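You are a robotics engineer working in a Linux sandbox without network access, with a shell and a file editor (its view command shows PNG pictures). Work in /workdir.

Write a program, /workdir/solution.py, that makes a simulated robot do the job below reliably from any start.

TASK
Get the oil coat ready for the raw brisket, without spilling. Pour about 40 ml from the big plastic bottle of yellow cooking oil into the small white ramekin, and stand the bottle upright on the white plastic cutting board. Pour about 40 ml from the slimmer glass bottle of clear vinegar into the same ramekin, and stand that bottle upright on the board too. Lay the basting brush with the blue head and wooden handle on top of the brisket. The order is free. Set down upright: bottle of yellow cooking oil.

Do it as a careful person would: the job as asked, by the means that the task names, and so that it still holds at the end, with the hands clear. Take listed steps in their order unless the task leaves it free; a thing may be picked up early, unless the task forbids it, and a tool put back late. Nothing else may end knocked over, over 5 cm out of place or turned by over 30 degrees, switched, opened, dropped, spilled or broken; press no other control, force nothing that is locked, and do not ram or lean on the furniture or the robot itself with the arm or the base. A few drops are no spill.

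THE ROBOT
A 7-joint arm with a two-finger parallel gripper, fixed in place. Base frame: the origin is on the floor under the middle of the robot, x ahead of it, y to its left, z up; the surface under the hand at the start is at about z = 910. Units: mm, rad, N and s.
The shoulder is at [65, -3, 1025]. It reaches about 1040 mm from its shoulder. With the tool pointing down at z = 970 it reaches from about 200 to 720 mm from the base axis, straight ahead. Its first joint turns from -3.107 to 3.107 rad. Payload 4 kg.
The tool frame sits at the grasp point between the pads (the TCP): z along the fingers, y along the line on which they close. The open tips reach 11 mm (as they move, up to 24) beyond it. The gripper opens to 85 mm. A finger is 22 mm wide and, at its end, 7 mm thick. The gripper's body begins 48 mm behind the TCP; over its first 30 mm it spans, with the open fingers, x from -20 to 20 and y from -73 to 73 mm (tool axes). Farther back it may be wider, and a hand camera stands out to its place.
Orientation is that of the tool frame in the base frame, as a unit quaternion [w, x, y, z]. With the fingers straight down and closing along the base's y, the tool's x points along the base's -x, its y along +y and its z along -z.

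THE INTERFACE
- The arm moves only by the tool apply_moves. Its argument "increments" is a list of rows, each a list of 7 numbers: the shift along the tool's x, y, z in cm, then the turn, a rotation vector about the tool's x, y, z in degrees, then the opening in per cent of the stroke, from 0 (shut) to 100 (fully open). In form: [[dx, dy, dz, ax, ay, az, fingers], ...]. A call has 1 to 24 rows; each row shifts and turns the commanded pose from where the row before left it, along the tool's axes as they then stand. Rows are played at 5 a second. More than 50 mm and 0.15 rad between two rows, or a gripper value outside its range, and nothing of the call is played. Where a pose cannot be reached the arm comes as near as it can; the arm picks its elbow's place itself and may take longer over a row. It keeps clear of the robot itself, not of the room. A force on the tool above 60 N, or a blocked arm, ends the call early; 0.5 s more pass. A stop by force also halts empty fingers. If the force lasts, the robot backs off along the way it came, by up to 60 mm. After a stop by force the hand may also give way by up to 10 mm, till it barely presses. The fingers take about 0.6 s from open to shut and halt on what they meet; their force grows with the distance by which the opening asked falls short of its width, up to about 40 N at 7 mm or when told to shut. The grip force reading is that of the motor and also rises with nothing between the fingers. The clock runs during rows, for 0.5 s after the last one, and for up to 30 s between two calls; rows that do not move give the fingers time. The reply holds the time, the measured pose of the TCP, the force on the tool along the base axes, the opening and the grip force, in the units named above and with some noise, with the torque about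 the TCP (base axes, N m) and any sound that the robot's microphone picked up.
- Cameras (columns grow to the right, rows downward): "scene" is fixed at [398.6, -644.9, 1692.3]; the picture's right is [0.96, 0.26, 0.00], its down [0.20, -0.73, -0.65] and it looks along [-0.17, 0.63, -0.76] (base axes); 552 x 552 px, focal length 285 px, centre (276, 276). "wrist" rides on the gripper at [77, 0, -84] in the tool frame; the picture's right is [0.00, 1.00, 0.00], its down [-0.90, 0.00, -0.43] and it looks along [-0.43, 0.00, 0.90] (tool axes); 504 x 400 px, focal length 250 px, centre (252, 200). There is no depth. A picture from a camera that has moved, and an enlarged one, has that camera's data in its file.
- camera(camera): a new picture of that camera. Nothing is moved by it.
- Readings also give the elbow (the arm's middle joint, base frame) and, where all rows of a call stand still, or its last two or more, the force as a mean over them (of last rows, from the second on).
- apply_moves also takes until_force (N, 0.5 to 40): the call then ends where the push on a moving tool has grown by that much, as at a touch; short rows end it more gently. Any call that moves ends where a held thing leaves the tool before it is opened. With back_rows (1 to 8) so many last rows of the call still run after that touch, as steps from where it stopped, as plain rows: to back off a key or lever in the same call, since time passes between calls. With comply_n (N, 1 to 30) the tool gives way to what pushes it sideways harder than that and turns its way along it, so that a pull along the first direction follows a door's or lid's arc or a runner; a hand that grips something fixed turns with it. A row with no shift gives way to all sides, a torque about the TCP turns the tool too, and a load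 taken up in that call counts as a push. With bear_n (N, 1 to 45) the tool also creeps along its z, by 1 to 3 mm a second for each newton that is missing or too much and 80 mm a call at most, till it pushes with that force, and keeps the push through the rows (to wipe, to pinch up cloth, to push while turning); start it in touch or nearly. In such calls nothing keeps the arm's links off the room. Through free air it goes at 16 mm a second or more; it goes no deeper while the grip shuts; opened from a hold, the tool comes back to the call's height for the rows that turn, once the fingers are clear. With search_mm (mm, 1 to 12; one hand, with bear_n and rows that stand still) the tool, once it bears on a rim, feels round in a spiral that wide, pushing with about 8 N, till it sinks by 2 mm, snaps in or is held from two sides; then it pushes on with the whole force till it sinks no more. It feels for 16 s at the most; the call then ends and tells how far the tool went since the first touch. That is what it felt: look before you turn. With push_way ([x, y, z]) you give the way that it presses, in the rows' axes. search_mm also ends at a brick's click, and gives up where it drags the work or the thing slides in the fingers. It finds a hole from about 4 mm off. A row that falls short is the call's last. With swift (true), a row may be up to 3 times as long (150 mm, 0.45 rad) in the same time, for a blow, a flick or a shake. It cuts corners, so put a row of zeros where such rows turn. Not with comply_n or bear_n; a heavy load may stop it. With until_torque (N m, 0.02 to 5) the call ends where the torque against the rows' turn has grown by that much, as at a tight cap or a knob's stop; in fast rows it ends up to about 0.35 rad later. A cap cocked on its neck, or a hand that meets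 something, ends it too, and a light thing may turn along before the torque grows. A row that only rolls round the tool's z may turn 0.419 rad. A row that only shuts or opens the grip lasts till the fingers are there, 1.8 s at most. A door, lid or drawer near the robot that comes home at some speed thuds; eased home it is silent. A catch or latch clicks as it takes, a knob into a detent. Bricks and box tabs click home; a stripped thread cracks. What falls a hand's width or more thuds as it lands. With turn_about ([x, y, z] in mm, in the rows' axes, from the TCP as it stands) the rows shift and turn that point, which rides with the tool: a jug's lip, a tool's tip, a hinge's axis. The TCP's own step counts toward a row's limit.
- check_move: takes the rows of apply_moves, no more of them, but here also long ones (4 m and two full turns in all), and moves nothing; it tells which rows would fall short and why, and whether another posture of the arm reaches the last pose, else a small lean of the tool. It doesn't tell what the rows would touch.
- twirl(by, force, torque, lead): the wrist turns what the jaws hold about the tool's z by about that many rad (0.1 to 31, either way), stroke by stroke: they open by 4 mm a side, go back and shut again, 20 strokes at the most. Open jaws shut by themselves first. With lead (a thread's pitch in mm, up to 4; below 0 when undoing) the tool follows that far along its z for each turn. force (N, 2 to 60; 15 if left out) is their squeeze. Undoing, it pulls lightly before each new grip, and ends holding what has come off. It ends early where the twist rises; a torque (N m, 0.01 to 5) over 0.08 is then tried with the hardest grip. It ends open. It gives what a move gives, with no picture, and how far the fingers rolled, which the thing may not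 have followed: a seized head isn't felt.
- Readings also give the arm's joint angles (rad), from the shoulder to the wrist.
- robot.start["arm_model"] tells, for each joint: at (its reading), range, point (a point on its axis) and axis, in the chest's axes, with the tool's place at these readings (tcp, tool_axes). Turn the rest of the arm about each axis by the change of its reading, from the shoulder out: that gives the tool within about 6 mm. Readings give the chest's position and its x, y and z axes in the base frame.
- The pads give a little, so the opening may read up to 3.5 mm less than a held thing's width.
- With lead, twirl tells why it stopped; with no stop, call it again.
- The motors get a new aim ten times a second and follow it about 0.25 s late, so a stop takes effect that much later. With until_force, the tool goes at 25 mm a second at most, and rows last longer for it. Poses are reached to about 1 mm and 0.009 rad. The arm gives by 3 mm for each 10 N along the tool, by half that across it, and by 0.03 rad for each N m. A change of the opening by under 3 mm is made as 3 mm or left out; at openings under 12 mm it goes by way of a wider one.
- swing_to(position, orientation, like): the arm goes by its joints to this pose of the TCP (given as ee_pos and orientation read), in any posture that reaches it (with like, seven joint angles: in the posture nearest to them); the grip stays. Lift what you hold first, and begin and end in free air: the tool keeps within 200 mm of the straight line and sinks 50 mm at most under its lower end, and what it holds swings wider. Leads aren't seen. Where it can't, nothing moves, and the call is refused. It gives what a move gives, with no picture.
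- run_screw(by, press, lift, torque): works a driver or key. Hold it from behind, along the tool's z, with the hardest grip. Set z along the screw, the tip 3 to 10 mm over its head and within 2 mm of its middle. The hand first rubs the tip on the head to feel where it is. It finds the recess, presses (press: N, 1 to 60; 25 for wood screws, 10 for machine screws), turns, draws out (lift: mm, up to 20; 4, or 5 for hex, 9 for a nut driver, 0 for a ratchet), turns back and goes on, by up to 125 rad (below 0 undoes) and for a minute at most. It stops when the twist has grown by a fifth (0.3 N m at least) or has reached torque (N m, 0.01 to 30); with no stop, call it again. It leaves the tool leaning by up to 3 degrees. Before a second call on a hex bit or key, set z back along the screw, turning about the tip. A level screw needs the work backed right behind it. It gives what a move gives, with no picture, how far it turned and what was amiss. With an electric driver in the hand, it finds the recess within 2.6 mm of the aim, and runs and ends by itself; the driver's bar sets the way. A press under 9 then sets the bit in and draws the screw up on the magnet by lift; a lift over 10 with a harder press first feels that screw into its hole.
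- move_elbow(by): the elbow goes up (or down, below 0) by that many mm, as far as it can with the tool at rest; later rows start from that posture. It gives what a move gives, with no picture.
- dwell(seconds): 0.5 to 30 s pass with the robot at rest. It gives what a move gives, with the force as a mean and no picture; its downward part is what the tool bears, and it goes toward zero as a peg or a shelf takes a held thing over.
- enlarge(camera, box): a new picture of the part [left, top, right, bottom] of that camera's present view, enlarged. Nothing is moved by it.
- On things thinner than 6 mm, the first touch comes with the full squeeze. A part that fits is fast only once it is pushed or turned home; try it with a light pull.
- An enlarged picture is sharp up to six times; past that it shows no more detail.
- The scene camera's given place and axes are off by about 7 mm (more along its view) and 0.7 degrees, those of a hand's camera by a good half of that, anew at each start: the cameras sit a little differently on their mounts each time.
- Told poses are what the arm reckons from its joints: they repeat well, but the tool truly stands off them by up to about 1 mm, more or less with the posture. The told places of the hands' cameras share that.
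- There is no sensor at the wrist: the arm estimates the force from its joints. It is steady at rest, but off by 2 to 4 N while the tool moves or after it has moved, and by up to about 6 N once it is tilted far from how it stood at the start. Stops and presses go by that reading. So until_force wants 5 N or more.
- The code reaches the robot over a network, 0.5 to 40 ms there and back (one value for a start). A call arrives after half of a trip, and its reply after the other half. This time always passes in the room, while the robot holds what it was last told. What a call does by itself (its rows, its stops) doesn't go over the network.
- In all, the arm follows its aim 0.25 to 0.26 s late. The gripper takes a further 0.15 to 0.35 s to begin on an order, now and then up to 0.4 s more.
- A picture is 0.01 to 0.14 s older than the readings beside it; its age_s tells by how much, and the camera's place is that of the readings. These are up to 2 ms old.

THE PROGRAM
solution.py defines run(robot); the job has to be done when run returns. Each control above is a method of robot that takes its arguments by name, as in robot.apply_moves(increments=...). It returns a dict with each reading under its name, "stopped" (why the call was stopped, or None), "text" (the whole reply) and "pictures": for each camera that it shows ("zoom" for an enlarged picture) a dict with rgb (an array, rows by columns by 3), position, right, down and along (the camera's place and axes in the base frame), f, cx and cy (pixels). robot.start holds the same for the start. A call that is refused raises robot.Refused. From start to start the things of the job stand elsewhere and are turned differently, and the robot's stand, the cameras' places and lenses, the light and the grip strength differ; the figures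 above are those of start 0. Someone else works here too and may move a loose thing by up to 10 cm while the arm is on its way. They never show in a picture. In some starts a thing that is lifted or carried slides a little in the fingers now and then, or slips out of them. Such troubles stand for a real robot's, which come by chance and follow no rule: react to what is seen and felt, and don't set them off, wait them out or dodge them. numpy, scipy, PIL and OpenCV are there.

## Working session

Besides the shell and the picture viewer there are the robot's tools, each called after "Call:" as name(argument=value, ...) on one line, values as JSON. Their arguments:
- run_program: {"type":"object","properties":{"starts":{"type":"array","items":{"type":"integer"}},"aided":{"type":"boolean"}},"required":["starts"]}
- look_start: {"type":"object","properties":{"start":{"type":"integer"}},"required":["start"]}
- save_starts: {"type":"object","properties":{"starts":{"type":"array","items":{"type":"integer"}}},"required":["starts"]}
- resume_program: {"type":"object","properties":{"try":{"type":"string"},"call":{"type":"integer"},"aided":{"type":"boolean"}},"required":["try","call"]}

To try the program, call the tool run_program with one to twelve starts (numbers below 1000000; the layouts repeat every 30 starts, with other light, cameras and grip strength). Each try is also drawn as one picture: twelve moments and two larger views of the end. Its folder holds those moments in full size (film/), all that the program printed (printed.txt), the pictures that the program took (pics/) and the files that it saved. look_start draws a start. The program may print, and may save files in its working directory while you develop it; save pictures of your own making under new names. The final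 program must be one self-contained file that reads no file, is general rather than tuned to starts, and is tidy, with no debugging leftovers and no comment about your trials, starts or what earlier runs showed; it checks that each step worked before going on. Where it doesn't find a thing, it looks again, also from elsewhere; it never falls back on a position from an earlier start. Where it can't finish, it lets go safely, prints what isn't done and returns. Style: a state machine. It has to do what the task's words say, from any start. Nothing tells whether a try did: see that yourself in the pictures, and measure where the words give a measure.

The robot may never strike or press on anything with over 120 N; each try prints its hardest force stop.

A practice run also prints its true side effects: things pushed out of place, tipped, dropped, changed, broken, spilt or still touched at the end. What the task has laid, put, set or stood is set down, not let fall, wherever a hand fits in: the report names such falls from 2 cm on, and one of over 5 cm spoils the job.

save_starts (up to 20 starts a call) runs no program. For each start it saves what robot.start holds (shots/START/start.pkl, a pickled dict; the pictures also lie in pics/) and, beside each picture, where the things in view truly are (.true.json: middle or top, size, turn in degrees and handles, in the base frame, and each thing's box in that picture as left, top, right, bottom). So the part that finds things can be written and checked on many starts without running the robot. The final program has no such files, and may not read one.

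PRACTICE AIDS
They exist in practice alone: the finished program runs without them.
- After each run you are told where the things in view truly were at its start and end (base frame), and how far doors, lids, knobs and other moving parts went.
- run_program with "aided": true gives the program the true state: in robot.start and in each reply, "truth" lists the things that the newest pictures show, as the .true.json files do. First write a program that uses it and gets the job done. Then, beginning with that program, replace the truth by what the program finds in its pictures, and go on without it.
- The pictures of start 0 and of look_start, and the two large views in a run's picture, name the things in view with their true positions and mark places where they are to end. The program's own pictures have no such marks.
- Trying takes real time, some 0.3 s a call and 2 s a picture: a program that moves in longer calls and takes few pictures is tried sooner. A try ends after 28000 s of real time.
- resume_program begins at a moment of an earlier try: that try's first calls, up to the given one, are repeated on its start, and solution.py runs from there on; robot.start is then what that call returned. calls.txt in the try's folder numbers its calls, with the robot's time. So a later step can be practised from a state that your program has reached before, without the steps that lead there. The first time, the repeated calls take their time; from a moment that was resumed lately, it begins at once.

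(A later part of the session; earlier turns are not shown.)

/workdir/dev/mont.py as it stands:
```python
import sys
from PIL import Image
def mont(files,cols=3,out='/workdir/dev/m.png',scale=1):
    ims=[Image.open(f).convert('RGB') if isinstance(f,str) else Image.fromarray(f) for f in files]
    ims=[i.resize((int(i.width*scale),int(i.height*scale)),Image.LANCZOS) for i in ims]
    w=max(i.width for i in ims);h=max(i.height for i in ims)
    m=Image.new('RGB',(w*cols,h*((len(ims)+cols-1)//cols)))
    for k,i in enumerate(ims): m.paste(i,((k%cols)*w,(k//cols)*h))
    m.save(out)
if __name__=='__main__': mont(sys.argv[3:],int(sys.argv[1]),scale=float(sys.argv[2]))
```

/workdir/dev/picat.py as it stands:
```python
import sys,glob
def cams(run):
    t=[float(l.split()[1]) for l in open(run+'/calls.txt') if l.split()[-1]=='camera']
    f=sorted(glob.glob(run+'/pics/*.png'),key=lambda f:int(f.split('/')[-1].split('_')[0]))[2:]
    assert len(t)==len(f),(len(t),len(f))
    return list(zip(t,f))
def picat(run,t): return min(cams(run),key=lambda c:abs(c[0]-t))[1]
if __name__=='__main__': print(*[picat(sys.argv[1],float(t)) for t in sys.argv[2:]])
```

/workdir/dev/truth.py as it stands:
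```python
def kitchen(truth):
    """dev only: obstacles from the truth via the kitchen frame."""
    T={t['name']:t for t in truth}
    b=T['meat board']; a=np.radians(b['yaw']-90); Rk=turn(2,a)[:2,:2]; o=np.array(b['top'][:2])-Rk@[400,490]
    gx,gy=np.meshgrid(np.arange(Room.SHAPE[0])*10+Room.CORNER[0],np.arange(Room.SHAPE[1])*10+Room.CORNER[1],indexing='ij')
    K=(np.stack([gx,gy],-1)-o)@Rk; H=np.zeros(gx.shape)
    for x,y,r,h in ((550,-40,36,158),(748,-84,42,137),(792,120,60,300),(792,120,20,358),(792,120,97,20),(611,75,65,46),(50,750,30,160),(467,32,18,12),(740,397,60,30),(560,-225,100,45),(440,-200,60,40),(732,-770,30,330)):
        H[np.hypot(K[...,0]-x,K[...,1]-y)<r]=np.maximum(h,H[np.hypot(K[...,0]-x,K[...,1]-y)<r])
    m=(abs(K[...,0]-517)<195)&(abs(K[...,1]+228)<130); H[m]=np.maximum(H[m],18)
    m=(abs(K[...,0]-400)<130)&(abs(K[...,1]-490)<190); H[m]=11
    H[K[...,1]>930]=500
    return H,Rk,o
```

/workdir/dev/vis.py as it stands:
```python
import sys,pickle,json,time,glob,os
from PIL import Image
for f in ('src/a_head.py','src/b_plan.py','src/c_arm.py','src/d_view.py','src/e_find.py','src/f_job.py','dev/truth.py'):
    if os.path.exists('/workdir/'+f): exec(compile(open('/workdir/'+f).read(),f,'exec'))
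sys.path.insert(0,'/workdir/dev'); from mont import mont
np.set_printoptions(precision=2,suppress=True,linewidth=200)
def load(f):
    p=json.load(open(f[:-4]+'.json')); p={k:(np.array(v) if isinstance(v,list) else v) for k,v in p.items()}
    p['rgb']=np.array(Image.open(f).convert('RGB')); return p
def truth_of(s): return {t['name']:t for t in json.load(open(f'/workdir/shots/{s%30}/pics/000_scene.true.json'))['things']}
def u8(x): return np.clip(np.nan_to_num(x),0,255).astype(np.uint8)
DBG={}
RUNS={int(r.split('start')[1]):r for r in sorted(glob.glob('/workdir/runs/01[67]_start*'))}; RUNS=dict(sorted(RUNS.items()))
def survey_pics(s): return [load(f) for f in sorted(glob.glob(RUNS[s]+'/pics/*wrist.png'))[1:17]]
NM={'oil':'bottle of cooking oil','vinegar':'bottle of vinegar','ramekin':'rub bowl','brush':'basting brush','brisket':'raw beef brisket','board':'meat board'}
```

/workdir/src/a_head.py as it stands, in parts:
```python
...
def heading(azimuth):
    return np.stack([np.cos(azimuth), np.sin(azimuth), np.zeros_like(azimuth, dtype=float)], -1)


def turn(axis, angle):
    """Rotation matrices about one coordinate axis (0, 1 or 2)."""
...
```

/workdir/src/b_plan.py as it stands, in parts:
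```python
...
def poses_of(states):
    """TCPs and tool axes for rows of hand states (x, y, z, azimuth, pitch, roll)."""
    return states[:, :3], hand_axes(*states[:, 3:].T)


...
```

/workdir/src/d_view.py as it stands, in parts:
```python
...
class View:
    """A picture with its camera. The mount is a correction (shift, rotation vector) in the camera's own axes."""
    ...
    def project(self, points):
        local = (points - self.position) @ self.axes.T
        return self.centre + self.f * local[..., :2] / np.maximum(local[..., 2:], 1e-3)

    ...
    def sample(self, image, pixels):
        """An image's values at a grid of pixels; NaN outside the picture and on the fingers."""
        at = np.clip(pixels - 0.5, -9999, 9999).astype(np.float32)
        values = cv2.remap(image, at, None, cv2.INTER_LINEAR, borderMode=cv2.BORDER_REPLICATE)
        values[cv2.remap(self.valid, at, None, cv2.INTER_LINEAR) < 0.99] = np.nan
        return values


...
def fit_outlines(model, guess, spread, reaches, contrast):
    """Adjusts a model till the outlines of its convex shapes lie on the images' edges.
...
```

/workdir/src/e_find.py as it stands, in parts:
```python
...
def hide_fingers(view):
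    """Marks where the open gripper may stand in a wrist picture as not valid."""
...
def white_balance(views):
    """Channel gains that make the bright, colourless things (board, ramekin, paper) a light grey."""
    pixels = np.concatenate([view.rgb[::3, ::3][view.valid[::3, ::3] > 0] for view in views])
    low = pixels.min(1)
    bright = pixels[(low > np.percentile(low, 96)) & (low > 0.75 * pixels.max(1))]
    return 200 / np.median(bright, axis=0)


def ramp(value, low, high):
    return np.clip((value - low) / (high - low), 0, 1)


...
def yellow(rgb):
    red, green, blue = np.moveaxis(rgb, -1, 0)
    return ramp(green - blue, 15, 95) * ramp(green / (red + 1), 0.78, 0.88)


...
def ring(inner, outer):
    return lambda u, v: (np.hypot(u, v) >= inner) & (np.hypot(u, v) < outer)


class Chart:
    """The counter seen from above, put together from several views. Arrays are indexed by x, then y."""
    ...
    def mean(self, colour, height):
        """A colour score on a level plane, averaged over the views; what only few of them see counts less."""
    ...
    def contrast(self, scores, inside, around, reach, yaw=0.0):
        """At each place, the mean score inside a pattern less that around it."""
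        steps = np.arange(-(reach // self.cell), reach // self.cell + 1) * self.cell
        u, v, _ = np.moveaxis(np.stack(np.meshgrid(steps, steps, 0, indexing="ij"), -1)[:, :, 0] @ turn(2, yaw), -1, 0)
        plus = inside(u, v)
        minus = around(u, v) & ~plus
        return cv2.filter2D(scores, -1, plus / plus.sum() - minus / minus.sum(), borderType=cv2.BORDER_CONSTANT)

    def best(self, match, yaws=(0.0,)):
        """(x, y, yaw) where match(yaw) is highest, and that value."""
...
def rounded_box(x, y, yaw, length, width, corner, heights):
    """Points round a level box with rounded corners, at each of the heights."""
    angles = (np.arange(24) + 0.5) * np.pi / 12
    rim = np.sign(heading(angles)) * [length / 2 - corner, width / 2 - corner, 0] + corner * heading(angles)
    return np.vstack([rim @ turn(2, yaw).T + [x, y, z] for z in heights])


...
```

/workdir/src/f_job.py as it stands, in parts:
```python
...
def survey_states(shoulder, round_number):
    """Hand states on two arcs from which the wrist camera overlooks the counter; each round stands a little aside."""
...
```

View /workdir/dev/m.png

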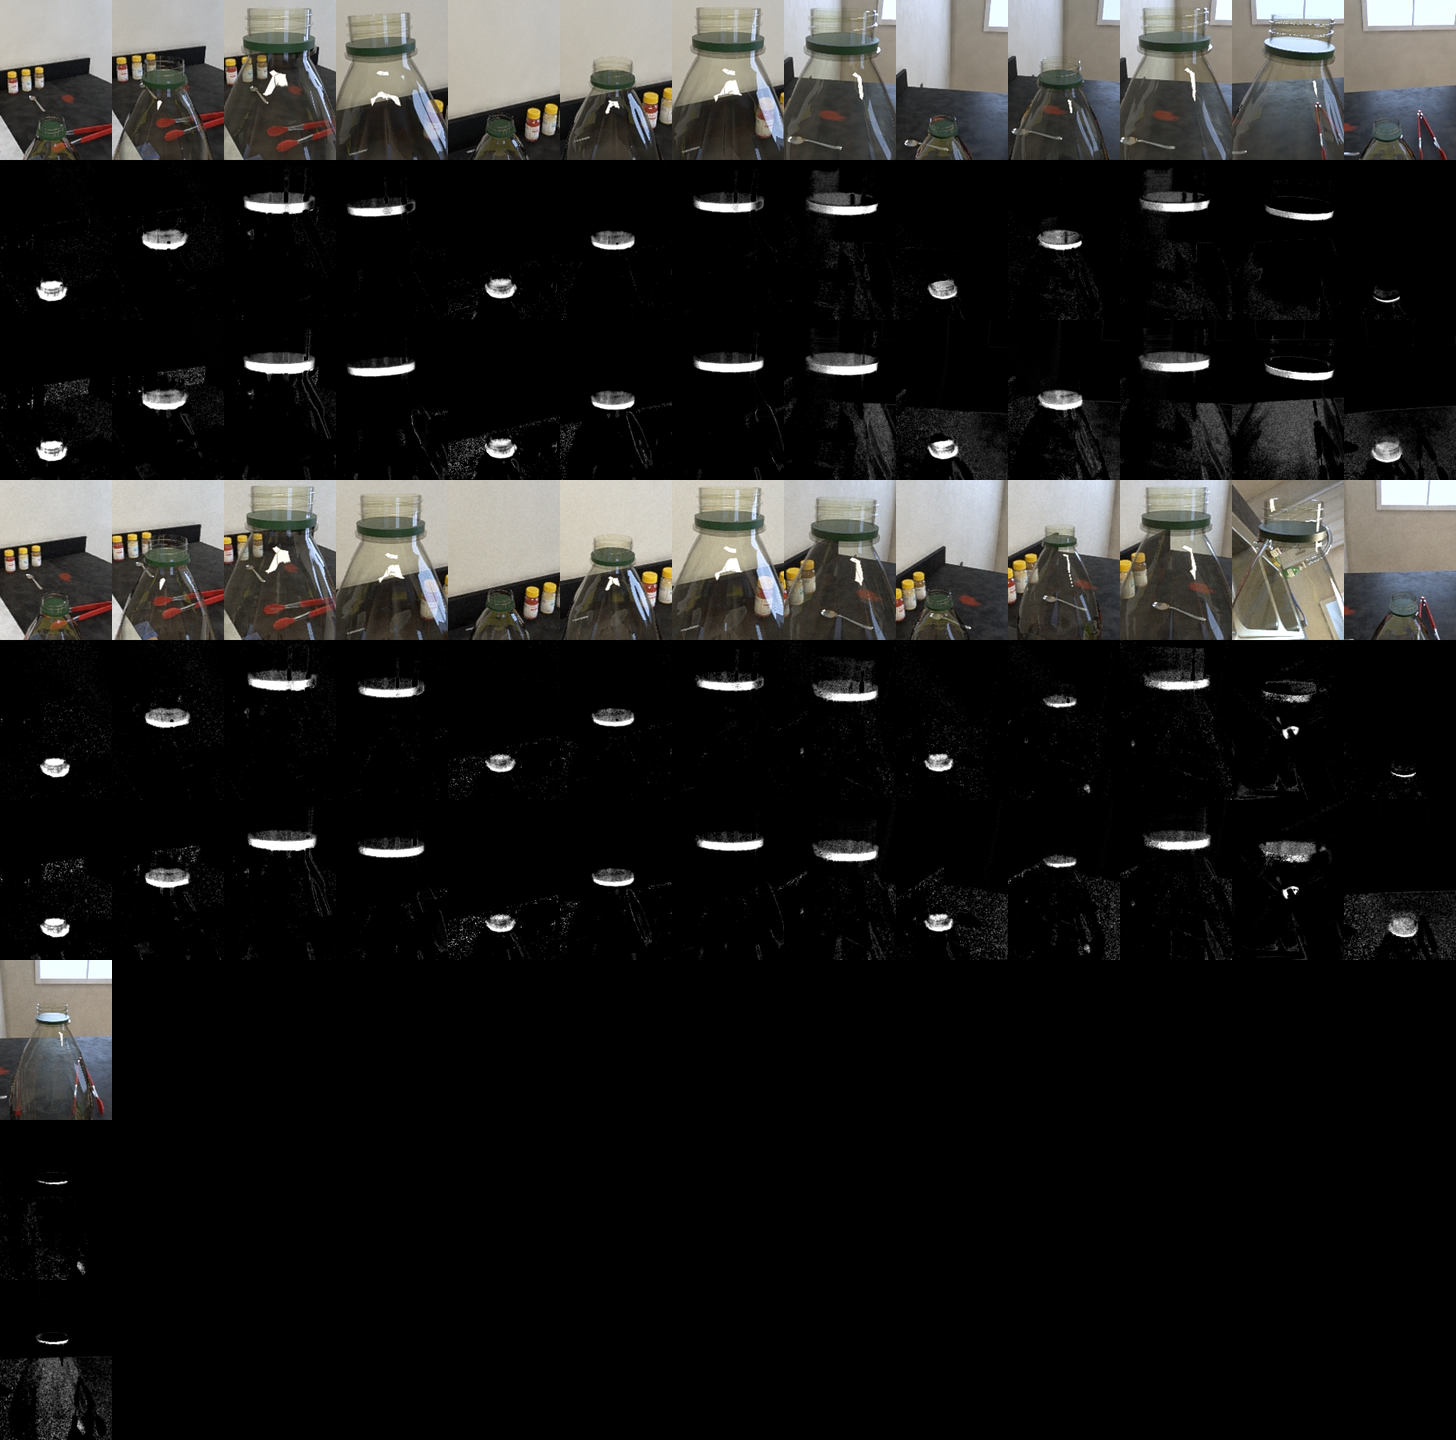

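```bash
cd /workdir && for s in 3 13; do grep -n -A22 "== pick_brush" runs/018_start$s/log.txt | cut -c1-250; done; python3 dev/mont.py 3 1 $(python3 - <<'E'
import sys; sys.path.insert(0,'dev')
from picat import *
for s in (3,13):
    run=f'runs/018_start{s}'
    t=[float(l.split()[2]) for l in open(run+'/log.txt') if l.startswith('== pick_brush')][0]
    C=[f for tt,f in cams(run) if tt>t+0.5]
    print(C[0],C[1],C[10])
E
)
```

```text
315:== pick_brush 1063.1 cpu 278
316-   brush grip (array([650. , 271. , 935.1]), [0.0, 0.26, -0.97]) cpu 0.1
317-   swing [0.26, 0.79, 0.0, 0.66, -0.25, 1.62, 1.29] off 0.01 t 1089.1
318-   find_brush [649.  300.    1.6] 0.46 cpu 0.7
319-   fingers 0 gap 16.4 tcp [648.7 274.6 936.4] t 1098.0
320-== lay_brush 1100.6 cpu 279
321-   brush lay (array([ 612.4, -217.6,  983.8]), [0.24, -0.09, -0.97]) cpu 0.0
322-   swing [-0.15, 0.57, -0.06, 0.72, -0.1, 1.62, 0.07] off 0.04 t 1104.8
323-   swing [-0.38, 0.4, 0.0, 1.18, -0.01, 1.3, 0.02] off 0.01 t 1106.7
324-   fingers 45 gap 38.4 tcp [ 612.  -217.5  983.2] t 1112.7
325-   fingers 100 gap 85.3 tcp [ 580.5 -205.8 1109.1] t 1117.2
326-== survey 1117.2 cpu 279
327-   swing [0.67, -0.04, 0.0, 1.03, -0.68, 1.83, 0.96] off 0.17 t 1120.7
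328-   TRUTH basting brush [ 604. -214. 1089.] -> [ 636. -225.  958.] tilt 0 at 1120.7
329-   find_board [500.  486.    1.6] 0.7 cpu 1.0
330-   find_ramekin [461.  18.   0.] 0.85 cpu 0.7
331-   mount [-2.1 -1.2 -6. ] [-0.3  0.4  2.6] 0.9
332-   find_bottle [505.  577.5 921. ] 0.4 cpu 1.5
333-   find_bottle [435. 425. 921.] 0.54 cpu 0.8
334-   find_brisket [ 636.1 -226.8    2.8] 0.73 cpu 0.1
335-   find_brush [ 632.1 -224.8    5.9] 0.51 cpu 0.8
336-   find_brush [ 662.  -225.     5.8] 0.19 cpu 3.8
337-   errors ('board', array([ 0.1, -0.1])) ('ramekin', array([-0.2, -1.1])) ('oil', array([ 1. , -9.5])) ('vinegar', array([-1., -1.])) ('brush', None) brisket (array([ 636.1, -226.8,    2.8]), np.float64(958.0)) laid True cpu 10.3
309:== pick_brush 1065.1 cpu 293
310-   brush grip (array([647. , 353. , 935.1]), [0.0, 0.26, -0.97]) cpu 0.1
311-   swing [0.39, 0.89, 0.0, 0.46, -0.24, 1.69, 1.14] off 0.04 t 1087.5
312-   find_brush [649.  398.    1.6] 0.46 cpu 0.7
313-   fingers 0 gap 17.3 tcp [648.4 352.3 937.9] t 1096.3
314-== lay_brush 1098.9 cpu 294
315-   brush lay (array([ 592.3, -109.9,  984.5]), [0.24, -0.09, -0.97]) cpu 0.0
316-   swing [0.2, 0.47, -0.05, 0.65, -0.38, 1.57, 0.92] off 0.04 t 1100.7
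317-   swing [-0.16, 0.28, 0.0, 1.35, 0.05, 1.25, -0.2] off 0.01 t 1104.7
318-   fingers 45 gap 38.8 tcp [ 592.3 -110.1  984. ] t 1110.7
319-   fingers 100 gap 85.1 tcp [ 560.9  -98.2 1109.7] t 1115.0
320-== survey 1115.0 cpu 294
321-   swing [0.67, -0.04, 0.0, 1.03, -0.68, 1.83, 0.96] off 0.23 t 1119.2
322-   TRUTH basting brush [ 606. -115. 1088.] -> [ 636. -128.  958.] tilt 1 at 1119.2
323-   find_board [494.  582.    1.6] 0.62 cpu 0.9
324-   find_ramekin [446. 123.   0.] 0.84 cpu 0.8
325-   mount [-3.3  0.7 -4.4] [ 2.8 -0.7  1.1] 0.89
326-   find_bottle [537.5 620.  921. ] 0.36 cpu 1.5
327-   find_bottle [435. 650. 921.] 0.78 cpu 0.8
328-   find_brisket [ 634.  -126.2    2.8] 0.73 cpu 0.2
329-   find_brush [ 632.  -126.2    5.9] 0.49 cpu 1.1
330-   find_brush [485.  612.    2.4] 0.22 cpu 3.8
331-   errors ('board', array([-2.7, -2.4])) ('ramekin', array([-1.8, -0.8])) ('oil', array([-10.5, -12. ])) ('vinegar', array([-2., -4.])) ('brush', None) brisket (array([ 634. , -126.2,    2.8]), np.float64(958.0)) laid True cpu 11.9
```

View /workdir/dev/m.png

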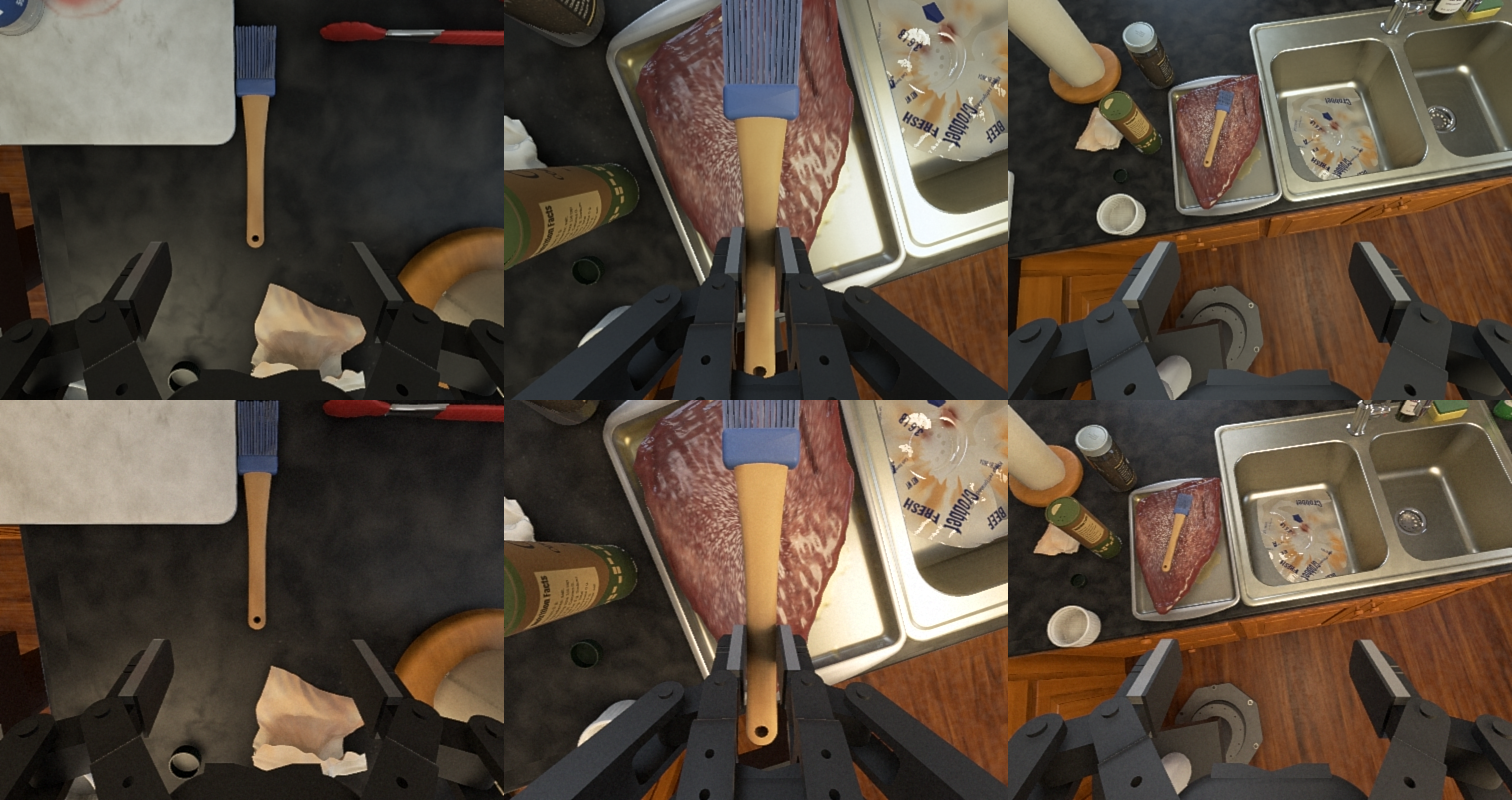

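```bash
cd /workdir && cat > dev/surveys.py <<'E'
# collects surveys (pictures, mount, truth) from logged runs -> dev/surveys.pkl
exec(open('/workdir/dev/vis.py').read())
from picat import cams
import re
S=[]
num=lambda s:np.array([float(x) for x in re.findall(r'-?\d+\.?\d*',s)])
for run in ('runs/018_start3','runs/018_start13'):
    C=cams(run); L=open(run+'/log.txt').read().split('\n')
    for i,l in enumerate(L):
        if l.startswith('== survey'):
            t0=float(l.split()[2]); fs=[f for t,f in C if t>t0+0.5][:20]
            blk=L[i:i+16]; m=num([b for b in blk if b.startswith('   mount')][0]); mount=np.r_[m[:3],np.radians(m[3:6]/10)]
            fb=[num(b)[:3] for b in blk if b.startswith('   find_bottle')][:2]; e=[b for b in blk if b.startswith('   errors')][0]
            err=lambda n:num(e.split("'"+n+"'")[1].split(')')[0])
            bd=num([b for b in blk if b.startswith('   find_board')][0])[:3]; bd[2]=np.pi/2
            S.append(dict(run=run,t=t0,files=fs,mount=mount,board=bd,oil=fb[0]-np.r_[err('oil'),0],vinegar=fb[1]-np.r_[err('vinegar'),0]))
pickle.dump(S,open('dev/surveys.pkl','wb')); print(len(S)); print(type(pickle.load(open('dev/mounts.pkl','rb'))),list(pickle.load(open('dev/mounts.pkl','rb')).items())[0])
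E
python3 dev/surveys.py
```

```text
24
<class 'dict'> (1, (array([-3.82,  1.38, -8.26,  0.  ,  0.  ,  0.  ]), array([0.96, 0.97, 1.01], dtype=float32)))
```

```bash
cd /workdir && cat > dev/t11.py <<'E'
exec(open('/workdir/dev/vis.py').read())
S=pickle.load(open('dev/surveys.pkl','rb')); M=pickle.load(open('dev/mounts.pkl','rb'))
S=[S[i] for i in (0,1,3,12,13,14,17)]
for s in RUNS:
    T=truth_of(s); b=T[NM['board']]
    S.append(dict(run=RUNS[s],files=sorted(glob.glob(RUNS[s]+'/pics/*wrist.png'))[1:17],mount=M[s][0],board=np.r_[b['top'][:2],np.radians(b.get('turn',b.get('yaw',90)))],oil=np.r_[T[NM['oil']]['centre'][:2],910]))
def teal(rgb):
    r,g,b=np.moveaxis(rgb+8,-1,0)
    return ramp(g/r,1.0,1.25)*ramp(b/g,1.2,1.03)*ramp(g,170,120)
ims=[]
for d in S:
    P=[load(f) for f in d['files']]; bal=white_balance([hide_fingers(View(p)) for p in P]); V=[hide_fingers(View(p,d['mount'],bal)) for p in P]
    o=d['oil']; out=[]
    ch=Chart(V,1.0,o[:2]-60,(120,120))
    for col,h in ((green,279),(teal,279),(teal,275),(teal,272)):
        m=ch.mean(col,o[2]-910+h); p,sc=ch.best(lambda _:ch.contrast(m,ring(0,15),ring(20,30),32)); out.append((p[:2]-o[:2]).round(0).tolist()+[round(float(sc),2)])
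        if h!=272: ims.append(np.dstack([u8(255*m)]*3))
    images=[yellow(v.rgb) for v in V]
    def model(params):
        x,y,yaw,width,depth=params
        pts=rounded_box(x,y,yaw,width,width,20.0,(o[2]+4,o[2]+depth))
        return [(v,i,pts) for v,i in zip(V,images)]
    g=o[:2]+out[0][:2]
    fits=[fit_outlines(model,[*g,yaw,92.0,30.0],np.array([8,8,0.5,4,15]),(16,8,4),0.1) for yaw in np.radians([0,30,60])]
    f=max(fits,key=lambda f:f[1])
    print(d['run'][5:],out,'outline',f[0][:2]-o[:2],f[0][3:],round(f[1],2),flush=True)
mont(ims,12)
E
python3 dev/t11.py
```

```text
018_start3 [[-2.0, -3.0, 0.6], [-2.0, -3.0, 0.7], [0.0, -2.0, 0.73], [2.0, -1.0, 0.74]] outline [-3.28 -2.4 ] [86.3  54.14] 0.64
018_start3 [[-3.0, -6.0, 0.49], [-3.0, -7.0, 0.47], [0.0, -2.0, 0.47], [2.0, 1.0, 0.47]] outline [1.21 0.73] [86.72 50.03] 0.73
018_start3 [[-3.0, -6.0, 0.52], [-3.0, -6.0, 0.52], [0.0, -2.0, 0.52], [2.0, 1.0, 0.52]] outline [2.51 2.66] [88.63 44.06] 0.64
018_start13 [[-5.0, -4.0, 0.57], [-5.0, -3.0, 0.63], [-3.0, -1.0, 0.67], [-1.0, 0.0, 0.68]] outline [-2.37  0.18] [89.94 42.33] 0.67
018_start13 [[-8.0, -13.0, 0.31], [-9.0, -14.0, 0.3], [-6.0, -8.0, 0.3], [-3.0, -5.0, 0.3]] outline [-1.69 -0.06] [87.61 40.73] 0.81
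018_start13 [[-10.0, -17.0, 0.24], [-10.0, -17.0, 0.23], [-7.0, -12.0, 0.24], [-5.0, -8.0, 0.25]] outline [-0.53  0.59] [88.79 38.7 ] 0.73
018_start13 [[-9.0, -13.0, 0.36], [-9.0, -13.0, 0.36], [-6.0, -8.0, 0.36], [-3.0, -5.0, 0.36]] outline [-1.06 -0.61] [88.17 38.53] 0.66
dir/runs/016_start1 [[-3.0, -1.0, 0.58], [-3.0, -1.0, 0.62], [-1.0, -1.0, 0.67], [1.0, -1.0, 0.68]] outline [-0.18  0.29] [90.21 42.6 ] 0.67
dir/runs/017_start2 [[-2.0, -2.0, 0.61], [-2.0, -2.0, 0.64], [0.0, -1.0, 0.69], [1.0, -1.0, 0.7]] outline [0.48 0.43] [90.51 41.44] 0.71
dir/runs/017_start4 [[3.0, -7.0, 0.61], [3.0, -6.0, 0.65], [2.0, -4.0, 0.7], [1.0, -3.0, 0.72]] outline [-0.04 -2.16] [89.25 43.42] 0.58
dir/runs/017_start7 [[-1.0, -2.0, 0.65], [-1.0, -2.0, 0.65], [-1.0, 0.0, 0.67], [-1.0, 1.0, 0.68]] outline [-0.75 -0.52] [91.12 40.23] 0.67
dir/runs/017_start10 [[3.0, -4.0, 0.67], [4.0, -4.0, 0.68], [5.0, -2.0, 0.7], [5.0, -1.0, 0.69]] outline [ 3.85 -2.04] [91.71 38.92] 0.63
dir/runs/017_start15 [[2.0, -1.0, 0.6], [2.0, -1.0, 0.6], [2.0, 1.0, 0.61], [2.0, 2.0, 0.61]] outline [1.33 1.33] [91.17 39.46] 0.62
dir/runs/017_start16 [[2.0, -2.0, 0.58], [2.0, -2.0, 0.58], [3.0, 0.0, 0.6], [3.0, 1.0, 0.6]] outline [ 2.4  -0.22] [90.93 42.06] 0.64
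dir/runs/017_start20 [[1.0, -1.0, 0.65], [1.0, -1.0, 0.67], [2.0, 1.0, 0.72], [3.0, 2.0, 0.73]] outline [2.06 2.22] [90.96 41.11] 0.59
dir/runs/017_start21 [[0.0, -3.0, 0.6], [0.0, -3.0, 0.6], [0.0, -1.0, 0.63], [0.0, 0.0, 0.63]] outline [0.3 1.3] [90.74 37.87] 0.63
dir/runs/017_start23 [[0.0, -3.0, 0.54], [1.0, -3.0, 0.58], [1.0, -1.0, 0.63], [2.0, 1.0, 0.65]] outline [1.17 1.45] [91.09 40.68] 0.57
dir/runs/017_start28 [[-2.0, -4.0, 0.57], [-2.0, -4.0, 0.56], [-1.0, -2.0, 0.59], [1.0, 0.0, 0.6]] outline [0.37 0.46] [90.77 39.47] 0.69
```

View /workdir/dev/m.png

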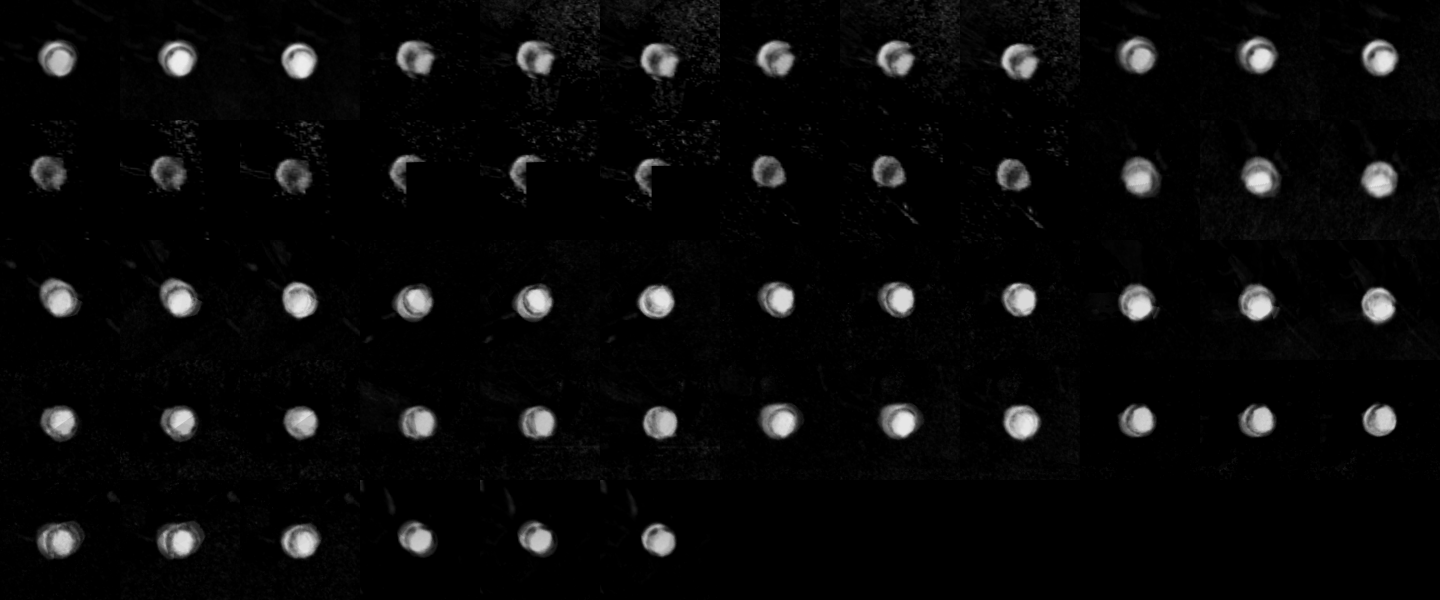

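```bash
cd /workdir && cat > dev/t12.py <<'E'
exec(open('/workdir/dev/vis.py').read())
sh=np.array([65,-3,1025.])
def views(states):
    V=[]
    for t,a in zip(*poses_of(states)):
        p=dict(rgb=np.zeros((400,504,3)),f=255,cx=252,cy=200,position=t+a@[77,0,-84],right=a@[0,1,0],down=a@[-.9,0,-.43],along=a@[-.43,0,.9])
        V.append(hide_fingers(View(p)))
    return V
def count(V,pts):
    return sum(np.isfinite(v.sample(v.valid,v.project(pts[None])))[0]&(v.depth(pts)>0) for v in V)
def show(states):
    V=views(states)
    xs=np.arange(300,901,50.); ys=np.arange(800,-501,-100.)
    rows=[]
    for h in (285,228,20):
        rows.append(np.array([count(V,np.array([[x,y,910+h] for x in xs])) for y in ys]))
    for i,y in enumerate(ys): print('%5d'%y,' | '.join(' '.join('%2d'%c for c in r[i]) for r in rows))
if __name__=='__main__':
    for n in NM:
        P=np.array([(lambda t:t.get('centre',t.get('top')))(truth_of(s)[NM[n]]) for s in range(30) if NM[n] in truth_of(s)]); print(n,len(P),P.min(0),P.max(0))
    show(survey_states(sh,0))
E
python3 dev/t12.py
```

```text
oil 30 [ 293. -294. 1053.] [ 576.  450. 1053.]
vinegar 30 [ 209. -173. 1026.] [ 603.  494. 1026.]
ramekin 30 [ 249. -320.  933.] [463. 259. 933.]
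brush 30 [ 247. -248.  916.] [744. 601. 916.]
brisket 30 [ 187. -605.  932.] [635. 222. 932.]
board 30 [  7.  -7. 921.] [771. 740. 921.]
  800  1  1  0  0  0  0  0  0  0  0  0  0  0 |  1  2  2  1  1  1  1  0  0  0  0  0  0 |  7  8  8  7  7  7  7  6  5  4  4  1  1
  700  2  2  1  1  1  1  0  0  0  0  0  0  0 |  5  4  3  2  2  2  2  0  0  0  0  0  0 |  8  8  9  9  9 10 10  8  7  6  5  3  2
  600  5  5  2  2  2  1  1  1  1  0  0  0  0 |  7  7  7  6  5  3  2  1  1  1  0  0  0 |  9  9  9 10 10 11 11 10 10  9  7  8  6
  500  7  7  7  7  6  3  2  2  1  0  0  0  0 |  7  7  8  9  8  8  6  4  2  2  1  1  0 | 10 10 10 10 11 11 12 12 11 11 10  8  8
  400  6  7  8  8  8  7  7  4  2  1  1  1  0 |  8  8  8  8  9  9  9  9  7  4  1  1  1 | 10 10 10 11 11 11 12 12 12 12 11 11 10
  300  7  8  8  9  9  9  9  8  3  2  1  0  0 |  6  8  9  8  9  9  9 10  9  7  2  2  1 | 10 10 10 11 11 11 12 13 13 14 12 12 11
  200  5  7  7  8  9 11 10  8  8  3  1  1  1 |  6  6  9  7  9 10 11 11  9  9  4  4  1 | 11 10 12 12  9 11 11 12 14 13 13 13 12
  100  3  6  8  7  7 10  9  9  7  6  2  1  0 |  3  6 10  8  7 11 12 11 10  9  7  2  2 |  8 10 12 13 12 10 11 13 13 14 14 13 12
    0  1  3  8  7  6  9  9  9  9  6  2  1  1 |  1  6  9  8  7  9 11 11  9  9  8  4  1 |  8  9 13 14 12 10 11 13 13 14 15 13 12
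 -100  2  5  7  7  8  9 11  9  8  4  2  2  0 |  4  8  9  8  8 10 10 11 11  9  6  3  2 |  9 10 11 13 12 10 12 12 13 14 14 13 12
 -200  5  6  8  8  8 11 10  9  7  3  1  1  1 |  5  6  9  8  9 10 11 11 10  9  5  2  1 |  6  7  9 11 10 11 12 13 14 14 13 13 11
 -300  7  8  8  8  9  9  9  8  4  3  2  0  0 |  8  9  8  8  9 10  9  9  8  6  3  2  1 |  7  8  9 10 11 11 11 12 13 13 13 12 11
 -400  5  6  8  8  8  8  7  3  2  1  1  0  0 |  6  6  7  9 10 10  9  8  6  2  1  1  0 |  9  9  9  9 10 11 11 11 12 12 12 11  9
 -500  6  6  6  7  6  3  2  1  0  0  0  0  0 |  6  6  8  8  8  8  6  4  3  3  1  1  1 |  7  7  8  8  9 10 10 10 10 10 10  9  7
```

```bash
cd /workdir && cat > dev/t13.py <<'E'
exec(open('/workdir/dev/t12.py').read().replace("__name__=='__main__'","False"))
pts={h:[] for h in (285,228)}
for s in range(30):
    T=truth_of(s); b=T[NM['board']]
    if s==0: print(b)
    yaw=np.radians([v for k,v in b.items() if 'turn' in k or 'yaw' in k][0])
    print(s,b['top'][:2],round(np.degrees(yaw)),'oil',T[NM['oil']]['centre'][:2],'vin',T[NM['vinegar']]['centre'][:2],'ram',T[NM['ramekin']]['centre'][:2])
    for a,c in product((-1,0,1),(-1,0,1)):
        p=np.array(b['top'][:2])+turn(2,yaw)[:2,:2]@[a*110,c*50]
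        if np.hypot(*p)<900:
            for h in pts: pts[h].append([*p,910+h])
def arcs(p1,p2,sk=40):
    out=[]
    for radius,z,pitch,az,skew in ((350,1390,p1,np.linspace(75,-90,12),sk),(380,1370,p2,np.linspace(-45,45,8),np.linspace(-30,20,8))):
        xy=sh[:2]+radius*heading(np.radians(az))[:,:2]
        out.append(np.column_stack(np.broadcast_arrays(*xy.T,z,*np.radians(np.broadcast_arrays(az+skew,pitch,0)))))
    return np.vstack(out)
for a in ((50,60),(42,60),(38,60),(42,50),(42,60,25)):
    V=views(arcs(*a)); print(a,[np.bincount(count(V,np.array(pts[h])))[:5].tolist() for h in pts],len(pts[285]))
E
python3 dev/t13.py
```

```text
{'name': 'meat board', 'top': [400.0, 490.0, 921.0], 'size': [350.0, 234.0], 'yaw': 90.0}
0 [400.0, 490.0] 90 oil [455.0, 155.0] vin [390.0, 263.0] ram [366.0, 14.0]
1 [700.0, -7.0] 45 oil [521.0, -294.0] vin [486.0, -149.0] ram [334.0, -320.0]
2 [629.0, 205.0] 45 oil [542.0, -86.0] vin [364.0, 12.0] ram [249.0, -130.0]
3 [500.0, 490.0] 90 oil [576.0, 161.0] vin [490.0, 263.0] ram [461.0, 22.0]
4 [7.0, 629.0] 135 oil [293.0, 450.0] vin [209.0, 359.0] ram [317.0, 259.0]
5 [400.0, 490.0] 90 oil [476.0, 161.0] vin [345.0, 242.0] ram [373.0, 24.0]
6 [400.0, 490.0] 90 oil [476.0, 161.0] vin [357.0, 243.0] ram [374.0, 29.0]
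7 [400.0, 490.0] 90 oil [476.0, 161.0] vin [352.0, 202.0] ram [373.0, 24.0]
8 [350.0, 540.0] 90 oil [426.0, 211.0] vin [340.0, 313.0] ram [326.0, 47.0]
9 [450.0, 540.0] 90 oil [517.0, 217.0] vin [402.0, 270.0] ram [430.0, 42.0]
10 [700.0, 134.0] 45 oil [521.0, -152.0] vin [532.0, -19.0] ram [304.0, -219.0]
11 [594.0, 28.0] 45 oil [393.0, -291.0] vin [387.0, -118.0] ram [273.0, -218.0]
12 [500.0, 490.0] 90 oil [576.0, 161.0] vin [444.0, 220.0] ram [445.0, 70.0]
13 [500.0, 590.0] 90 oil [576.0, 261.0] vin [446.0, 314.0] ram [447.0, 127.0]
14 [500.0, 490.0] 90 oil [539.0, 149.0] vin [490.0, 263.0] ram [463.0, -16.0]
15 [350.0, 490.0] 90 oil [426.0, 161.0] vin [306.0, 176.0] ram [321.0, 9.0]
16 [350.0, 540.0] 90 oil [426.0, 211.0] vin [340.0, 313.0] ram [304.0, 69.0]
17 [700.0, -7.0] 45 oil [521.0, -294.0] vin [469.0, -173.0] ram [356.0, -277.0]
18 [450.0, 540.0] 90 oil [526.0, 211.0] vin [440.0, 313.0] ram [440.0, 55.0]
19 [450.0, 490.0] 90 oil [444.0, 133.0] vin [411.0, 254.0] ram [432.0, -5.0]
20 [450.0, 540.0] 90 oil [532.0, 255.0] vin [393.0, 254.0] ram [418.0, 64.0]
21 [350.0, 740.0] 90 oil [309.0, 392.0] vin [568.0, 494.0] ram [313.0, 229.0]
22 [350.0, 540.0] 90 oil [426.0, 211.0] vin [294.0, 253.0] ram [330.0, 100.0]
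23 [450.0, 540.0] 90 oil [526.0, 211.0] vin [390.0, 278.0] ram [409.0, 46.0]
24 [400.0, 490.0] 90 oil [476.0, 161.0] vin [360.0, 214.0] ram [380.0, 50.0]
25 [500.0, 590.0] 90 oil [576.0, 261.0] vin [447.0, 329.0] ram [459.0, 97.0]
26 [700.0, 63.0] 45 oil [521.0, -223.0] vin [461.0, -96.0] ram [312.0, -294.0]
27 [450.0, 490.0] 90 oil [484.0, 160.0] vin [440.0, 263.0] ram [416.0, 22.0]
28 [771.0, 276.0] 45 oil [518.0, 55.0] vin [603.0, 122.0] ram [399.0, -54.0]
29 [450.0, 540.0] 90 oil [526.0, 211.0] vin [386.0, 253.0] ram [430.0, 100.0]
(50, 60) [[3, 36, 34, 24, 2], [0, 0, 15, 16, 2]] 264
(42, 60) [[0, 0, 5, 8, 20], [0, 0, 0, 7, 0]] 264
(38, 60) [[0, 0, 1, 7, 11], [0, 0, 0, 5, 2]] 264
(42, 50) [[0, 0, 5, 8, 3], [0, 0, 0, 7, 0]] 264
(42, 60, 25) [[0, 0, 5, 6, 59], [0, 0, 4, 3, 12]] 264
```

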